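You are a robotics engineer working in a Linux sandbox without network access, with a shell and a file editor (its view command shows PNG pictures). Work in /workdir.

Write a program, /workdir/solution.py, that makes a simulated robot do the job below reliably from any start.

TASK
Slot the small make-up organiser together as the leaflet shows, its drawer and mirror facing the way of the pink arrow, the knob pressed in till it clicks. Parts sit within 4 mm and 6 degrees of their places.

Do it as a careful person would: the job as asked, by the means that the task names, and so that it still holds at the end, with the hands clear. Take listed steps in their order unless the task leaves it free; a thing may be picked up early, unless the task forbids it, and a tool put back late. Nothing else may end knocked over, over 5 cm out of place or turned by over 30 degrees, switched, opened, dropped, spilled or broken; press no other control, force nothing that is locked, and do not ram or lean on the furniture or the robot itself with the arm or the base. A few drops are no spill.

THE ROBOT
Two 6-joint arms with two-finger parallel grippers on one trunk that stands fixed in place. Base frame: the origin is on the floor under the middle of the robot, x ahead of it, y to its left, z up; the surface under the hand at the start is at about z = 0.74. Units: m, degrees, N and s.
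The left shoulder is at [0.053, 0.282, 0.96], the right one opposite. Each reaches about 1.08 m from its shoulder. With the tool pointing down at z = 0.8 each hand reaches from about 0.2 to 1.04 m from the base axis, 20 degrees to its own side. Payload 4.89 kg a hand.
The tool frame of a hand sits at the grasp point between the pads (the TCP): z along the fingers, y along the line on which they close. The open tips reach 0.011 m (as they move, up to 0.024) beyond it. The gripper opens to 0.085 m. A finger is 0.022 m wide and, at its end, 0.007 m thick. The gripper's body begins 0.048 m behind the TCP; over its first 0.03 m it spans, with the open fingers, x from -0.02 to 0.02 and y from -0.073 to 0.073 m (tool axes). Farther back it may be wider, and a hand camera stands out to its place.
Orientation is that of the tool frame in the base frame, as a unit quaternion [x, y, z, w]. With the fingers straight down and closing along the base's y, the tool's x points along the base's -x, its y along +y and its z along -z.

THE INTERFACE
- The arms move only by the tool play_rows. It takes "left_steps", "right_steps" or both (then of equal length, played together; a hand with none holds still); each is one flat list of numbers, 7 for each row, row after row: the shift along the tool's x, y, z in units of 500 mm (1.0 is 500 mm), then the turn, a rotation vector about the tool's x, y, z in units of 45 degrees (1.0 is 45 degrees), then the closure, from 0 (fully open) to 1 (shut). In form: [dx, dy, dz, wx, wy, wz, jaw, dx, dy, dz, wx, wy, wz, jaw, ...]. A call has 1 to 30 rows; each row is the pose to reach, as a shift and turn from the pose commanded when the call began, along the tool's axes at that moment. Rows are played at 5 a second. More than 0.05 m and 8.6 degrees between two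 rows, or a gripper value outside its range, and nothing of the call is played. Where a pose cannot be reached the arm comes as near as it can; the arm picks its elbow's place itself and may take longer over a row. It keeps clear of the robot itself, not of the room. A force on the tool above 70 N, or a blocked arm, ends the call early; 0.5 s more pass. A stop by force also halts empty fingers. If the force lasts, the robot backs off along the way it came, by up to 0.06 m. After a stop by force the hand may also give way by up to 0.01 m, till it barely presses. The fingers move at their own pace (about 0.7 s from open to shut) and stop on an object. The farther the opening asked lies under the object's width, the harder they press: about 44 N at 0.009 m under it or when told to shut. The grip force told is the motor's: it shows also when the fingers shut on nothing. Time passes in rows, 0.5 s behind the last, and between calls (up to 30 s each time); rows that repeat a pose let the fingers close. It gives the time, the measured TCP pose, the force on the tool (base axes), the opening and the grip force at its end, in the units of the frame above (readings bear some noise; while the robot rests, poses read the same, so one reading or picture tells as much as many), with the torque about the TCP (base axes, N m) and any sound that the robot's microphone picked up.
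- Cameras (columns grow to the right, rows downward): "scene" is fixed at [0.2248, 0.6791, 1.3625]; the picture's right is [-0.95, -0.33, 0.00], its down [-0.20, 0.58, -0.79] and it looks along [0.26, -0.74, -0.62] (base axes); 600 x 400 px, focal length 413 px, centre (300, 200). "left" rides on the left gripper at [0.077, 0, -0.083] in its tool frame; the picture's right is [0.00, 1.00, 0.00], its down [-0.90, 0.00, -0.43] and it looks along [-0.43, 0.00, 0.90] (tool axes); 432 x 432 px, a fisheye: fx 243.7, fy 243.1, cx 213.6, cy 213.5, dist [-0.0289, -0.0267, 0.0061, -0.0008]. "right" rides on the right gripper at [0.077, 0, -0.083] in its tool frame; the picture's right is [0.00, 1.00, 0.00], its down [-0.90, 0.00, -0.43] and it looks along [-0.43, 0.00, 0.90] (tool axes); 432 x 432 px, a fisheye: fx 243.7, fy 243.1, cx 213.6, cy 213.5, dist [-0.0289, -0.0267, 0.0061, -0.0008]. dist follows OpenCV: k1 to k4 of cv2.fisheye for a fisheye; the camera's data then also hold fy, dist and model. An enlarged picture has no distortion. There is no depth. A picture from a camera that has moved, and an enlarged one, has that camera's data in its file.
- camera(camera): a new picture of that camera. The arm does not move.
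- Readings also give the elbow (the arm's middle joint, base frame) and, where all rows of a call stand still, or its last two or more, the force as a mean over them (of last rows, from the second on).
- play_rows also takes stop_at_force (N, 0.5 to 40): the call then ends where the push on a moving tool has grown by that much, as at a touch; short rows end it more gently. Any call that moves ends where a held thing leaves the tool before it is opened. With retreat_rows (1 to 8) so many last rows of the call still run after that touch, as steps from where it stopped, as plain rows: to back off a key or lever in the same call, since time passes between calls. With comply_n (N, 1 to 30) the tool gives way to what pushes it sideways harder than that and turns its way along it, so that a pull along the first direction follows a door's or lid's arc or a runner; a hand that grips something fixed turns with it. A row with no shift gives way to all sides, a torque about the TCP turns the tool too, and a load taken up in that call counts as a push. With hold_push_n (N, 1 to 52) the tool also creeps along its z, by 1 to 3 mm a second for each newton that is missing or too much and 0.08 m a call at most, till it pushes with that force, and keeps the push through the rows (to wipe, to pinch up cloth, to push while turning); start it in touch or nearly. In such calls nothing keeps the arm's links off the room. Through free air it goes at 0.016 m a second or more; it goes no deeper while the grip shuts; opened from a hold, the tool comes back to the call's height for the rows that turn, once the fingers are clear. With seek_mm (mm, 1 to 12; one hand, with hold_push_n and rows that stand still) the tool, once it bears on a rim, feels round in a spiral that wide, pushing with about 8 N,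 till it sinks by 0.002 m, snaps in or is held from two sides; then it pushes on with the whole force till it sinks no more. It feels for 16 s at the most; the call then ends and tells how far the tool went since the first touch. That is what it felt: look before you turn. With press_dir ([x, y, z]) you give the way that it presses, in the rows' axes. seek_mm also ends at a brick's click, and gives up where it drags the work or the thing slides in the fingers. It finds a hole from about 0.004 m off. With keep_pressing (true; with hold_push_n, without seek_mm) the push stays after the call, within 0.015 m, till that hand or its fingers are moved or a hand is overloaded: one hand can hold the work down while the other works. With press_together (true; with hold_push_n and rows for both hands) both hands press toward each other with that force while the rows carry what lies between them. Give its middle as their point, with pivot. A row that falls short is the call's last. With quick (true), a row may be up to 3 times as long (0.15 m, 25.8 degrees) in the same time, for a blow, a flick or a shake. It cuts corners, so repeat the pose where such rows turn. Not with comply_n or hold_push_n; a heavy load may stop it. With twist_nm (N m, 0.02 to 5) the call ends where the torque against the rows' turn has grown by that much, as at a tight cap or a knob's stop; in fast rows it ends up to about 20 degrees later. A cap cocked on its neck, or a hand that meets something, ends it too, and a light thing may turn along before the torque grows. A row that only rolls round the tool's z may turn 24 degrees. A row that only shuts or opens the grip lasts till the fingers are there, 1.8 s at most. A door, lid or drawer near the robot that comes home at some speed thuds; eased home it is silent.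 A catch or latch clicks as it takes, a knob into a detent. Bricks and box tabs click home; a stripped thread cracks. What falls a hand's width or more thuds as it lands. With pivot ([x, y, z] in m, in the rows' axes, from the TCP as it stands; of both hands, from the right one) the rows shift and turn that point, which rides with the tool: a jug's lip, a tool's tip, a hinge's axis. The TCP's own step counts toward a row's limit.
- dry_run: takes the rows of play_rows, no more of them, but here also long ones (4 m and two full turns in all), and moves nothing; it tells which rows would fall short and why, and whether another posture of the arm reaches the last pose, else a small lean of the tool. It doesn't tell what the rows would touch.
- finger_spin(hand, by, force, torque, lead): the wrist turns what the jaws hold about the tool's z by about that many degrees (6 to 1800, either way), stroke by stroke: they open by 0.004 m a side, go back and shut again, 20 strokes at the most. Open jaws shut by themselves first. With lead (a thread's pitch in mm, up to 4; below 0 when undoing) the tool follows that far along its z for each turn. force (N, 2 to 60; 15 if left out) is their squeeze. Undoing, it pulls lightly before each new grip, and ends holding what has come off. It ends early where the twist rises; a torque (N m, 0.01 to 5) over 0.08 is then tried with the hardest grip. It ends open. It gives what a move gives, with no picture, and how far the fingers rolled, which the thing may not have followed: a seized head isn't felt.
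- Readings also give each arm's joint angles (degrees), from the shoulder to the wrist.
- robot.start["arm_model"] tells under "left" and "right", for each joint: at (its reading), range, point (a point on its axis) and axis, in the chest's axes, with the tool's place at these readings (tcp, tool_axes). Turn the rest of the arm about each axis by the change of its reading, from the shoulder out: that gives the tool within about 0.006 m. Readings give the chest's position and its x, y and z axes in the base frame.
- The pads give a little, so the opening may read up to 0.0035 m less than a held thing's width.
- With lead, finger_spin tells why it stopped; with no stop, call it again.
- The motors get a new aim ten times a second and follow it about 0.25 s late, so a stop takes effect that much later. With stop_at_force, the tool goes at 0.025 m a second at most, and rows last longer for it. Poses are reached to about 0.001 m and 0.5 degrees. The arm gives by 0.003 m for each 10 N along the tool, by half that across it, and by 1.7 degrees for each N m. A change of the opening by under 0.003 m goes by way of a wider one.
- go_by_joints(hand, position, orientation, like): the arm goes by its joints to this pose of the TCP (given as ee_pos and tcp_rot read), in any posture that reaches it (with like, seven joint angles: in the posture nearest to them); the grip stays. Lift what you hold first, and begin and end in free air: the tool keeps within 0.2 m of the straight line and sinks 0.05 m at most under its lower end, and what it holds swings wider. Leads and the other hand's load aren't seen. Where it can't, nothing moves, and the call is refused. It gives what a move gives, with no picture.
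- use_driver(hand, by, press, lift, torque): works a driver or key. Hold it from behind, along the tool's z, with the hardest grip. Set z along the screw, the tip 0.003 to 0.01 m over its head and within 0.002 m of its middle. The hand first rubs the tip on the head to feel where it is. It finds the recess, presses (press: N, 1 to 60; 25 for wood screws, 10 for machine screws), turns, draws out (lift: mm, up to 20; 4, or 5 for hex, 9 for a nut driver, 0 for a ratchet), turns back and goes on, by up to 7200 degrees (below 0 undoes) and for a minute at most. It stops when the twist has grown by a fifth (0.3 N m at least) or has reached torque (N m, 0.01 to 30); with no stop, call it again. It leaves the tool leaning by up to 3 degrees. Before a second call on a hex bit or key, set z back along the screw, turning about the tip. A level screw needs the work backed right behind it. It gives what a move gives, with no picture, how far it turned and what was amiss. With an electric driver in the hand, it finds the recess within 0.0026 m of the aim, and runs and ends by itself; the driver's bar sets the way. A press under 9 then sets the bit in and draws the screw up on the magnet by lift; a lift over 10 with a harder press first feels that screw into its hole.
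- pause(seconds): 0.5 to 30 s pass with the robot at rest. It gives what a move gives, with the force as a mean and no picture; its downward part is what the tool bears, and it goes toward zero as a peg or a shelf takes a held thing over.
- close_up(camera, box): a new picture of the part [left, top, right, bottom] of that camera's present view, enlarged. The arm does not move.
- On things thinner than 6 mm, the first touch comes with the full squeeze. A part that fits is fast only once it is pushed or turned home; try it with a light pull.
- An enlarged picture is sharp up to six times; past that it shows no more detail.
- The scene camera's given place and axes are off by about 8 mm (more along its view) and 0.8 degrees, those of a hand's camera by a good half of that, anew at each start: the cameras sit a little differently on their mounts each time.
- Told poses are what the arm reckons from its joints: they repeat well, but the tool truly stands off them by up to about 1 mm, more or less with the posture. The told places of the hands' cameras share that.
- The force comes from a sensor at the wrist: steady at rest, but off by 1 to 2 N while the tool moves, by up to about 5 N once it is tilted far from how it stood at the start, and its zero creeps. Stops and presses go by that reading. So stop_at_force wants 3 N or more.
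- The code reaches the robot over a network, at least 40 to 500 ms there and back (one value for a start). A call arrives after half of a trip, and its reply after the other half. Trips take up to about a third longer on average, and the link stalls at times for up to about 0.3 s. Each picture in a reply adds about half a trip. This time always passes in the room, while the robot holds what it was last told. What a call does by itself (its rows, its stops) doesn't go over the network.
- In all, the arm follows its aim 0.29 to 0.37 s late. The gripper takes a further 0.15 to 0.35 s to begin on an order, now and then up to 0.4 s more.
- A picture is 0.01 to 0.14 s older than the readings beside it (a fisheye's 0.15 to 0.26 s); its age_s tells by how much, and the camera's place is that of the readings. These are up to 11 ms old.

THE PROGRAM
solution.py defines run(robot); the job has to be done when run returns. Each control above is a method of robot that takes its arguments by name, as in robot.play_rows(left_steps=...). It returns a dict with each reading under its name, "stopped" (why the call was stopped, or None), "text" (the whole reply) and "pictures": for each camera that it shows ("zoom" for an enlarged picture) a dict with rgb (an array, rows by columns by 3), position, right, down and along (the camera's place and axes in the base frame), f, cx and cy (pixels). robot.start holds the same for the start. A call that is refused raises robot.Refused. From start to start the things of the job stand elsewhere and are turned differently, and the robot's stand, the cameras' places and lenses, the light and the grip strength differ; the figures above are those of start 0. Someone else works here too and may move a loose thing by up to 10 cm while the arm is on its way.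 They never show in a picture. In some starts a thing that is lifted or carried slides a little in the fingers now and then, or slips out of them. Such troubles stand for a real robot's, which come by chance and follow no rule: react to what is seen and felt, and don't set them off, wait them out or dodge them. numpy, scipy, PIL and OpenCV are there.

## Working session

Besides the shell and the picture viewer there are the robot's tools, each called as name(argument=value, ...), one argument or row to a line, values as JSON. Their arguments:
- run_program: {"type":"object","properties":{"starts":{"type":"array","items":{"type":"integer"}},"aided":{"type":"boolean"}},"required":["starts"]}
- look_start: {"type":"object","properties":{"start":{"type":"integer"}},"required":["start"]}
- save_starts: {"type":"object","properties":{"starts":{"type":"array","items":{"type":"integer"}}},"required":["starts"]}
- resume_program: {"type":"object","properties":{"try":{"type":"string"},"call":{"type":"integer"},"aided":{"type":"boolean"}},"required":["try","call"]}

Start 0 reads:
t: 0.0
left_ee_pos: [0.6672, 0.2541, 0.9853]
left_tcp_rot: [0.0, 1.0, 0.0, 0.0]
left_force: [0.0, 0.0, 0.0]
left_moment: [0.0, 0.0, 0.0]
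left_opening: 0.0852
left_grasp_force: 0.0
left_joint angles: [3.0, 20.1, 0.0, 89.6, 109.7, 90.0, 3.1]
left_elbow: [0.2049, 0.4049, 1.359]
right_ee_pos: [0.5804, -0.3226, 1.0732]
right_tcp_rot: [0.0, 1.0, 0.0, 0.0]
right_force: [0.0, 0.0, 0.0]
right_moment: [0.0, 0.0, 0.0]
right_opening: 0.0852
right_grasp_force: 0.1
right_joint angles: [-4.1, 3.5, 0.0, 96.7, 100.2, 90.0, -4.0]
right_elbow: [0.087, -0.415, 1.384]
chest position: [-0.0001, 0.0, 0.96]
chest axes: [[1.0, 0.0004, 0.0], [-0.0004, 1.0, 0.0], [0.0, 0.0, 1.0]]
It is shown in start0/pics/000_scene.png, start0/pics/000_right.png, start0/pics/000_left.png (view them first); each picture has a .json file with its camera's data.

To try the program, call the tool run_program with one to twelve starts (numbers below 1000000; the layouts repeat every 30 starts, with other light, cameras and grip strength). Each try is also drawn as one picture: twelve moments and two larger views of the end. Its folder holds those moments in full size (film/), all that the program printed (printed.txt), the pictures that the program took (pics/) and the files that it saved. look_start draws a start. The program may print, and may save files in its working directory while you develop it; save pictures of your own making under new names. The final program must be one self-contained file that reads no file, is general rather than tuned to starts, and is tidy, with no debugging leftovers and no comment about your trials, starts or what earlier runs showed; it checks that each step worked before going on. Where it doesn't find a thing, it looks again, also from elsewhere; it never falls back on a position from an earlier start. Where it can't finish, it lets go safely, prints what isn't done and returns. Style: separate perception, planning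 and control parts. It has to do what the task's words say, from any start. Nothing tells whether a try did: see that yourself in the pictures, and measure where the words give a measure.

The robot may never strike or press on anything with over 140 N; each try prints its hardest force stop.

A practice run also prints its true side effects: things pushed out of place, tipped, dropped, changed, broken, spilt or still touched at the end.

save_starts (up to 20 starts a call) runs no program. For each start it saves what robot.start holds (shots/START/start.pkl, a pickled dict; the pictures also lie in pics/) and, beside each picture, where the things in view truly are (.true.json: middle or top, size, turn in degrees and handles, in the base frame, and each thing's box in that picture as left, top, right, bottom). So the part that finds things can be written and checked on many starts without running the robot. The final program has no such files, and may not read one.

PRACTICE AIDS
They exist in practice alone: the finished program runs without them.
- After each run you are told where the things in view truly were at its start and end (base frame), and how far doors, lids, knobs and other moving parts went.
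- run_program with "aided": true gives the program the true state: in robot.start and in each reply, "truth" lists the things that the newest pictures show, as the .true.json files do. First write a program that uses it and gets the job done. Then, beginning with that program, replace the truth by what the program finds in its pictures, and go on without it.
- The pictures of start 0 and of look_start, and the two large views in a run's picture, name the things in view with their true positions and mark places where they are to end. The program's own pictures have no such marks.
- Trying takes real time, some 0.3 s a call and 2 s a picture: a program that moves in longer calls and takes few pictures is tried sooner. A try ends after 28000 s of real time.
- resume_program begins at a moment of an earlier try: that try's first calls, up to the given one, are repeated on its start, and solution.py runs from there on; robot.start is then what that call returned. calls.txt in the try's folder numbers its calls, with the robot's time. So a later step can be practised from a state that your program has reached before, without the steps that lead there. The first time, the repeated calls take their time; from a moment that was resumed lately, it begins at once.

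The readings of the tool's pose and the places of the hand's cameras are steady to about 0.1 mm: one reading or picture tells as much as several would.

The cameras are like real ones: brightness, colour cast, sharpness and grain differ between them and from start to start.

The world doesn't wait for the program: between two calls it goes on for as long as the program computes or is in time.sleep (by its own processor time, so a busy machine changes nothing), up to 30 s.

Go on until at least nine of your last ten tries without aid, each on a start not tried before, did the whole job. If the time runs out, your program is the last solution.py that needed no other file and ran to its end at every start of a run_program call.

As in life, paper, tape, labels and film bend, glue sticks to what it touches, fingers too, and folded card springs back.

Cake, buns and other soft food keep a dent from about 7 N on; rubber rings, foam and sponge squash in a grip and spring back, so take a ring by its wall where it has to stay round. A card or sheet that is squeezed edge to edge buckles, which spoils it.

```bash
cd /workdir; ls -laR . | head -50; cat start0/pics/*.json; nproc; free -g; python3 -c "import cv2,scipy,numpy;print(cv2.__version__,scipy.__version__,numpy.__version__)"
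```

```text
.:
total 16
drwxr-xr-x  4 agent agent 4096 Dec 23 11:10 .
drwxr-xr-x 22 root  root  4096 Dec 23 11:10 ..
drwxr-xr-x  2 agent agent 4096 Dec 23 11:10 pics
drwxr-xr-x  3 agent agent 4096 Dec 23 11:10 start0

./pics:
total 8
drwxr-xr-x 2 agent agent 4096 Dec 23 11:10 .
drwxr-xr-x 4 agent agent 4096 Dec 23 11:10 ..

./start0:
total 12
drwxr-xr-x 3 agent agent 4096 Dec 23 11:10 .
drwxr-xr-x 4 agent agent 4096 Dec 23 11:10 ..
drwxr-xr-x 2 agent agent 4096 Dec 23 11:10 pics

./start0/pics:
total 880
drwxr-xr-x 2 agent agent   4096 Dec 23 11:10 .
drwxr-xr-x 3 agent agent   4096 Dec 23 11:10 ..
-rw-r--r-- 1 agent agent    275 Jan  1  1970 000_left.json
-rw-r--r-- 1 agent agent 227265 Jan  1  1970 000_left.png
-rw-r--r-- 1 agent agent    276 Jan  1  1970 000_right.json
-rw-r--r-- 1 agent agent 271130 Jan  1  1970 000_right.png
-rw-r--r-- 1 agent agent    198 Jan  1  1970 000_scene.json
-rw-r--r-- 1 agent agent 376425 Jan  1  1970 000_scene.png
{"position": [0.5901, 0.2545, 1.0682], "right": [-0.0012, 1.0, -0.0013], "down": [0.9034, 0.0016, 0.4288], "along": [0.4288, -0.0007, -0.9034], "f": 243.7, "cx": 213.6, "cy": 213.5, "fy": 243.1, "dist": [-0.0289, -0.0267, 0.0061, -0.0008], "model": "fisheye", "age_s": 0.181}{"position": [0.5031, -0.3225, 1.1569], "right": [-0.0005, 1.0, -0.0017], "down": [0.9029, 0.0012, 0.4299], "along": [0.4299, -0.0013, -0.9029], "f": 243.7, "cx": 213.6, "cy": 213.5, "fy": 243.1, "dist": [-0.0289, -0.0267, 0.0061, -0.0008], "model": "fisheye", "age_s": 0.202}{"position": [0.2248, 0.6791, 1.3625], "right": [-0.9451, -0.3268, 0.0], "down": [-0.2019, 0.5838, -0.7864], "along": [0.257, -0.7432, -0.6177], "f": 413.3, "cx": 300.0, "cy": 200.0, "age_s": 0.035}2
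               total        used        free      shared  buff/cache   available
Mem:               3           0           3           0           0           3
Swap:              0           0           0
4.12.0 1.16.1 2.3.5
```

View /workdir/start0/pics/000_scene.png

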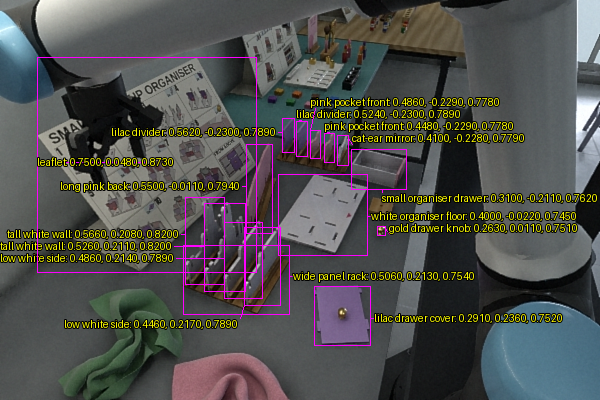

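View /workdir/start0/pics/000_right.png

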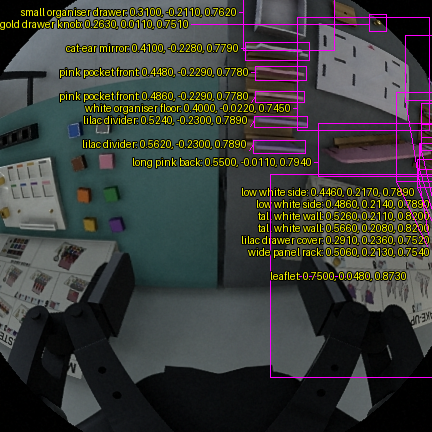

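View /workdir/start0/pics/000_left.png

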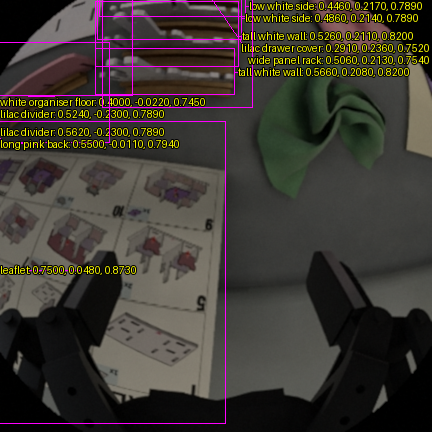

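save_starts(
  starts=[0,1,2,3,4,5,6,7,8,9,10,11,12,13,14,15,16,17,18,19],
)

```text
shots/0: start.pkl, pics/000_scene.true.json, pics/000_right.true.json, pics/000_left.true.json
shots/1: start.pkl, pics/000_scene.true.json, pics/000_right.true.json, pics/000_left.true.json
shots/2: start.pkl, pics/000_scene.true.json, pics/000_right.true.json, pics/000_left.true.json
shots/3: start.pkl, pics/000_scene.true.json, pics/000_right.true.json, pics/000_left.true.json
shots/4: start.pkl, pics/000_scene.true.json, pics/000_right.true.json, pics/000_left.true.json
shots/5: start.pkl, pics/000_scene.true.json, pics/000_right.true.json, pics/000_left.true.json
shots/6: start.pkl, pics/000_scene.true.json, pics/000_right.true.json, pics/000_left.true.json
shots/7: start.pkl, pics/000_scene.true.json, pics/000_right.true.json, pics/000_left.true.json
shots/8: start.pkl, pics/000_scene.true.json, pics/000_right.true.json, pics/000_left.true.json
shots/9: start.pkl, pics/000_scene.true.json, pics/000_right.true.json, pics/000_left.true.json
shots/10: start.pkl, pics/000_scene.true.json, pics/000_right.true.json, pics/000_left.true.json
shots/11: start.pkl, pics/000_scene.true.json, pics/000_right.true.json, pics/000_left.true.json
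shots/12: start.pkl, pics/000_scene.true.json, pics/000_right.true.json, pics/000_left.true.json
shots/13: start.pkl, pics/000_scene.true.json, pics/000_right.true.json, pics/000_left.true.json
shots/14: start.pkl, pics/000_scene.true.json, pics/000_right.true.json, pics/000_left.true.json
shots/15: start.pkl, pics/000_scene.true.json, pics/000_right.true.json, pics/000_left.true.json
shots/16: start.pkl, pics/000_scene.true.json, pics/000_right.true.json, pics/000_left.true.json
shots/17: start.pkl, pics/000_scene.true.json, pics/000_right.true.json, pics/000_left.true.json
shots/18: start.pkl, pics/000_scene.true.json, pics/000_right.true.json, pics/000_left.true.json
shots/19: start.pkl, pics/000_scene.true.json, pics/000_right.true.json, pics/000_left.true.json
```

look_start(
  start=1,
)

```text
t: 0.0
left_ee_pos: [0.5309, 0.1784, 1.0712]
left_tcp_rot: [0.0, 1.0, 0.0, 0.0]
left_force: [0.0, 0.0, 0.0]
left_moment: [0.0, 0.0, 0.0]
left_opening: 0.0852
left_grasp_force: 0.0
left_joint angles: [12.5, 3.6, 0.0, 96.8, 100.4, 90.0, 12.5]
left_elbow: [0.0839, 0.4071, 1.384]
right_ee_pos: [0.6191, -0.3726, 1.0247]
right_tcp_rot: [0.002, 1.0, -0.003, 0.002]
right_force: [0.0, 0.0, 0.0]
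right_moment: [0.0, 0.0, 0.0]
right_opening: 0.0852
right_grasp_force: 0.0
right_joint angles: [-8.9, 9.3, 0.0, 97.5, 107.0, 90.3, -8.7]
right_elbow: [0.1291, -0.424, 1.3791]
chest position: [-0.0001, -0.0001, 0.96]
chest axes: [[1.0, 0.0004, 0.0], [-0.0004, 1.0, 0.0], [0.0, 0.0, 1.0]]
pictures: runs/002_start1/pics/000_scene.png, runs/002_start1/pics/000_right.png, runs/002_start1/pics/000_left.png
```

```bash
cd /workdir; ls shots/0 shots/0/pics; cat shots/0/pics/000_scene.true.json; python3 -c "
import pickle
d=pickle.load(open('shots/0/start.pkl','rb'))
for k,v in d.items():
    if k!='pictures': print(k,v)
for k,v in d['pictures'].items(): print(k,{a:(b if a!='rgb' else b.shape) for a,b in v.items()})
"
```

```text
shots/0:
pics
start.pkl

shots/0/pics:
000_left.json
000_left.png
000_left.true.json
000_right.json
000_right.png
000_right.true.json
000_scene.json
000_scene.png
000_scene.true.json
{"time_s": 0.0, "things": [{"name": "white organiser floor", "centre": [0.4, -0.022, 0.745], "size": [0.24, 0.14, 0.01], "yaw": -94.0, "tilt": 0, "foot_top_z": [0.74, 0.75], "box": [278, 174, 367, 255]}, {"name": "low white side", "centre": [0.446, 0.217, 0.789], "size": [0.13, 0.005, 0.086], "yaw": -94.0, "tilt": 0, "foot_top_z": [0.746, 0.832], "box": [244, 227, 280, 305]}, {"name": "low white side", "centre": [0.486, 0.214, 0.789], "size": [0.13, 0.005, 0.086], "yaw": -94.0, "tilt": 0, "foot_top_z": [0.746, 0.832], "box": [224, 222, 262, 298]}, {"name": "tall white wall", "centre": [0.526, 0.211, 0.82], "size": [0.13, 0.005, 0.148], "yaw": -94.0, "tilt": 0, "foot_top_z": [0.746, 0.894], "box": [204, 203, 245, 291]}, {"name": "tall white wall", "centre": [0.566, 0.208, 0.82], "size": [0.13, 0.005, 0.148], "yaw": -94.0, "tilt": 0, "foot_top_z": [0.746, 0.894], "box": [185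, 197, 224, 284]}, {"name": "pink pocket front", "centre": [0.448, -0.229, 0.778], "size": [0.07, 0.005, 0.064], "yaw": -91.0, "tilt": 0, "foot_top_z": [0.746, 0.81], "box": [324, 133, 334, 162]}, {"name": "lilac divider", "centre": [0.524, -0.23, 0.789], "size": [0.07, 0.005, 0.086], "yaw": -91.0, "tilt": 0, "foot_top_z": [0.746, 0.832], "box": [296, 121, 307, 156]}, {"name": "pink pocket front", "centre": [0.486, -0.229, 0.778], "size": [0.07, 0.005, 0.064], "yaw": -91.0, "tilt": 0, "foot_top_z": [0.746, 0.81], "box": [310, 130, 320, 158]}, {"name": "lilac divider", "centre": [0.562, -0.23, 0.789], "size": [0.07, 0.005, 0.086], "yaw": -91.0, "tilt": 0, "foot_top_z": [0.746, 0.832], "box": [282, 118, 294, 152]}, {"name": "long pink back", "centre": [0.55, -0.011, 0.794], "size": [0.238, 0.005, 0.096], "yaw": -79.0, "tilt": 0, "foot_top_z": [0.746, 0.842], "box": [246, 144, 272, 233]}, {"name": "small organiser drawer", "centre": [0.31, -0.211, 0.762], "size": [0.078, 0.044, 0.119], "yaw": -96.0, "tilt": 90, "foot_top_z": [0.74, 0.783], "box": [351, 149, 406, 189]}, {"name": "lilac drawer cover", "centre": [0.291, 0.236, 0.752], "size": [0.09, 0.119, 0.023], "yaw": -158.0, "tilt": 0, "foot_top_z": [0.74, 0.763], "box": [314, 286, 370, 345]}, {"name": "cat-ear mirror", "centre": [0.41, -0.228, 0.779], "size": [0.097, 0.005, 0.067], "yaw": -91.0, "tilt": 0, "foot_top_z": [0.746, 0.813], "box": [337, 135, 348, 165]}, {"name": "gold drawer knob", "centre": [0.263, 0.011, 0.751], "size": [0.015, 0.015, 0.023], "yaw": -94.0, "tilt": 0, "foot_top_z": [0.74, 0.763], "box": [377, 226, 385, 235]}, {"name": "leaflet", "centre": [0.75, 0.048, 0.873], "size": [0.42, 0.193, 0.265], "yaw": -99.0, "tilt": 0, "foot_top_z": [0.74, 1.005], "box": [37, 57, 256, 272]}, {"name": "wide panel rack",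 "centre": [0.506, 0.213, 0.754], "size": [0.136, 0.16, 0.028], "yaw": -94.0, "tilt": 0, "foot_top_z": [0.74, 0.768], "box": [183, 245, 289, 314]}]}stopped None
text t: 0.0
left_ee_pos: [0.6672, 0.2541, 0.9853]
left_tcp_rot: [0.0, 1.0, 0.0, 0.0]
left_force: [0.0, 0.0, 0.0]
left_moment: [0.0, 0.0, 0.0]
left_opening: 0.0852
left_grasp_force: 0.0
left_joint angles: [3.0, 20.1, 0.0, 89.6, 109.7, 90.0, 3.1]
left_elbow: [0.2049, 0.4049, 1.359]
right_ee_pos: [0.5804, -0.3226, 1.0732]
right_tcp_rot: [0.0, 1.0, 0.0, 0.0]
right_force: [0.0, 0.0, 0.0]
right_moment: [0.0, 0.0, 0.0]
right_opening: 0.0852
right_grasp_force: 0.1
right_joint angles: [-4.1, 3.5, 0.0, 96.7, 100.2, 90.0, -4.0]
right_elbow: [0.087, -0.415, 1.384]
chest position: [-0.0001, 0.0, 0.96]
chest axes: [[1.0, 0.0004, 0.0], [-0.0004, 1.0, 0.0], [0.0, 0.0, 1.0]]
t 0.0
left_ee_pos [0.6672, 0.2541, 0.9853]
left_tcp_rot [0.0, 1.0, 0.0, 0.0]
left_force [0.0, 0.0, 0.0]
left_moment [0.0, 0.0, 0.0]
left_opening 0.0852
left_grasp_force 0.0
left_joint angles [3.0, 20.1, 0.0, 89.6, 109.7, 90.0, 3.1]
left_elbow [0.2049, 0.4049, 1.359]
right_ee_pos [0.5804, -0.3226, 1.0732]
right_tcp_rot [0.0, 1.0, 0.0, 0.0]
right_force [0.0, 0.0, 0.0]
right_moment [0.0, 0.0, 0.0]
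right_opening 0.0852
right_grasp_force 0.1
right_joint angles [-4.1, 3.5, 0.0, 96.7, 100.2, 90.0, -4.0]
right_elbow [0.087, -0.415, 1.384]
chest position [-0.0001, 0.0, 0.96]
chest axes [[1.0, 0.0004, 0.0], [-0.0004, 1.0, 0.0], [0.0, 0.0, 1.0]]
arm_model {'left': {'at': [3.03, 20.11, 0.0, 89.56, 109.66, 90.0, 3.06], 'range': [[-170.0, 170.0], [-95.0, 112.0], [0.0, 0.0], [2.0, 164.0], [-66.0, 273.0], [-170.0, 170.0], [-175.0, 175.0]], 'point': [[0.06, 0.42, 0.0], [0.0527, 0.2822, 0.0], [0.0527, 0.2822, 0.0], [0.2056, 0.4053, 0.3991], [0.5742, 0.3857, 0.2671], [0.5675, 0.2589, 0.2671], [0.6673, 0.2536, 0.1671]], 'axis': [[0.0, 0.0, -1.0], [0.0529, 0.9986, 0.0], [0.0, 0.0, 0.0], [0.0529, 0.9986, 0.0], [-0.0529, -0.9986, 0.0], [0.9986, -0.0529, -0.0002], [0.0002, 0.0, 1.0]], 'slides': [False, False, False, False, False, False, False], 'tcp': [0.6673, 0.2536, 0.0251], 'tool_axes': [[-1.0, -0.0004, 0.0002], [-0.0004, 1.0, 0.0], [-0.0002, 0.0, -1.0]]}, 'right': {'at': [-4.07, 3.51, 0.0, 96.66, 100.22, 90.02, -4.05], 'range': [[-170.0, 170.0], [-95.0, 112.0], [0.0, 0.0], [2.0, 164.0], [-66.0, 273.0], [-170.0, 170.0], [-175.0, 175.0]], 'point': [[0.06, -0.42, 0.0], [0.0698, -0.2823, 0.0], [0.0698, -0.2823, 0.0], [0.0865, -0.4149, 0.4242], [0.4713, -0.4422, 0.355], [0.4803, -0.3155, 0.355], [0.5802, -0.3227, 0.255]], 'axis': [[0.0, 0.0, 1.0], [0.0709, 0.9975, 0.0], [0.0, 0.0, 0.0], [0.0709, 0.9975, 0.0], [-0.0709, -0.9975, 0.0], [-0.9975, 0.0709, -0.0007], [0.0007, -0.0004, -1.0]], 'slides': [False, False, False, False, False, False, False], 'tcp': [0.5803, -0.3227, 0.113], 'tool_axes': [[-1.0, 0.0003, -0.0007], [0.0003, 1.0, -0.0004], [0.0007, -0.0004, -1.0]]}}
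scene {'position': array([0.2248, 0.6791, 1.3625]), 'right': array([-0.9451, -0.3268,  0.    ]), 'down': array([-0.2019,  0.5838, -0.7864]), 'along': array([ 0.257 , -0.7432, -0.6177]), 'f': 413.3, 'cx': 300.0, 'cy': 200.0, 'age_s': 0.035, 'rgb': (400, 600, 3)}
right {'position': array([ 0.5031, -0.3225,  1.1569]), 'right': array([-5.0e-04,  1.0e+00, -1.7e-03]), 'down': array([0.9029, 0.0012, 0.4299]), 'along': array([ 0.4299, -0.0013, -0.9029]), 'f': 243.7, 'cx': 213.6, 'cy': 213.5, 'fy': 243.1, 'dist': array([-0.0289, -0.0267,  0.0061, -0.0008]), 'model': 'fisheye', 'age_s': 0.202, 'rgb': (432, 432, 3)}
left {'position': array([0.5901, 0.2545, 1.0682]), 'right': array([-0.0012,  1.    , -0.0013]), 'down': array([0.9034, 0.0016, 0.4288]), 'along': array([ 4.288e-01, -7.000e-04, -9.034e-01]), 'f': 243.7, 'cx': 213.6, 'cy': 213.5, 'fy': 243.1, 'dist': array([-0.0289, -0.0267,  0.0061, -0.0008]), 'model': 'fisheye', 'age_s': 0.181, 'rgb': (432, 432, 3)}
```

View /workdir/runs/002_start1/pics/000_scene.png

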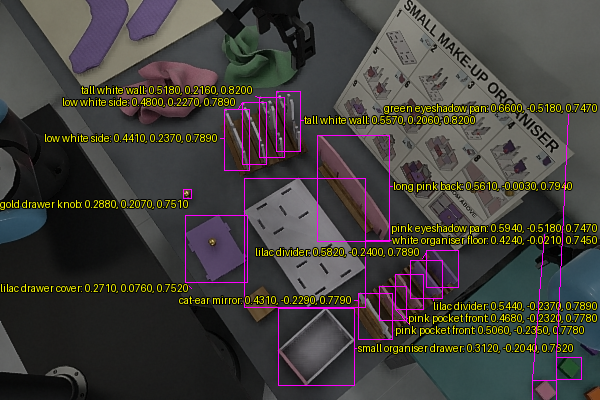

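save_starts(
  starts=[20,21,22,23,24,25,26,27,28,29,30,31,32,33,34,35,36,37,38,39],
)

```text
shots/20: start.pkl, pics/000_scene.true.json, pics/000_right.true.json, pics/000_left.true.json
shots/21: start.pkl, pics/000_scene.true.json, pics/000_right.true.json, pics/000_left.true.json
shots/22: start.pkl, pics/000_scene.true.json, pics/000_right.true.json, pics/000_left.true.json
shots/23: start.pkl, pics/000_scene.true.json, pics/000_right.true.json, pics/000_left.true.json
shots/24: start.pkl, pics/000_scene.true.json, pics/000_right.true.json, pics/000_left.true.json
shots/25: start.pkl, pics/000_scene.true.json, pics/000_right.true.json, pics/000_left.true.json
shots/26: start.pkl, pics/000_scene.true.json, pics/000_right.true.json, pics/000_left.true.json
shots/27: start.pkl, pics/000_scene.true.json, pics/000_right.true.json, pics/000_left.true.json
shots/28: start.pkl, pics/000_scene.true.json, pics/000_right.true.json, pics/000_left.true.json
shots/29: start.pkl, pics/000_scene.true.json, pics/000_right.true.json, pics/000_left.true.json
shots/30: start.pkl, pics/000_scene.true.json, pics/000_right.true.json, pics/000_left.true.json
shots/31: start.pkl, pics/000_scene.true.json, pics/000_right.true.json, pics/000_left.true.json
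shots/32: start.pkl, pics/000_scene.true.json, pics/000_right.true.json, pics/000_left.true.json
shots/33: start.pkl, pics/000_scene.true.json, pics/000_right.true.json, pics/000_left.true.json
shots/34: start.pkl, pics/000_scene.true.json, pics/000_right.true.json, pics/000_left.true.json
shots/35: start.pkl, pics/000_scene.true.json, pics/000_right.true.json, pics/000_left.true.json
shots/36: start.pkl, pics/000_scene.true.json, pics/000_right.true.json, pics/000_left.true.json
shots/37: start.pkl, pics/000_scene.true.json, pics/000_right.true.json, pics/000_left.true.json
shots/38: start.pkl, pics/000_scene.true.json, pics/000_right.true.json, pics/000_left.true.json
shots/39: start.pkl, pics/000_scene.true.json, pics/000_right.true.json, pics/000_left.true.json
```

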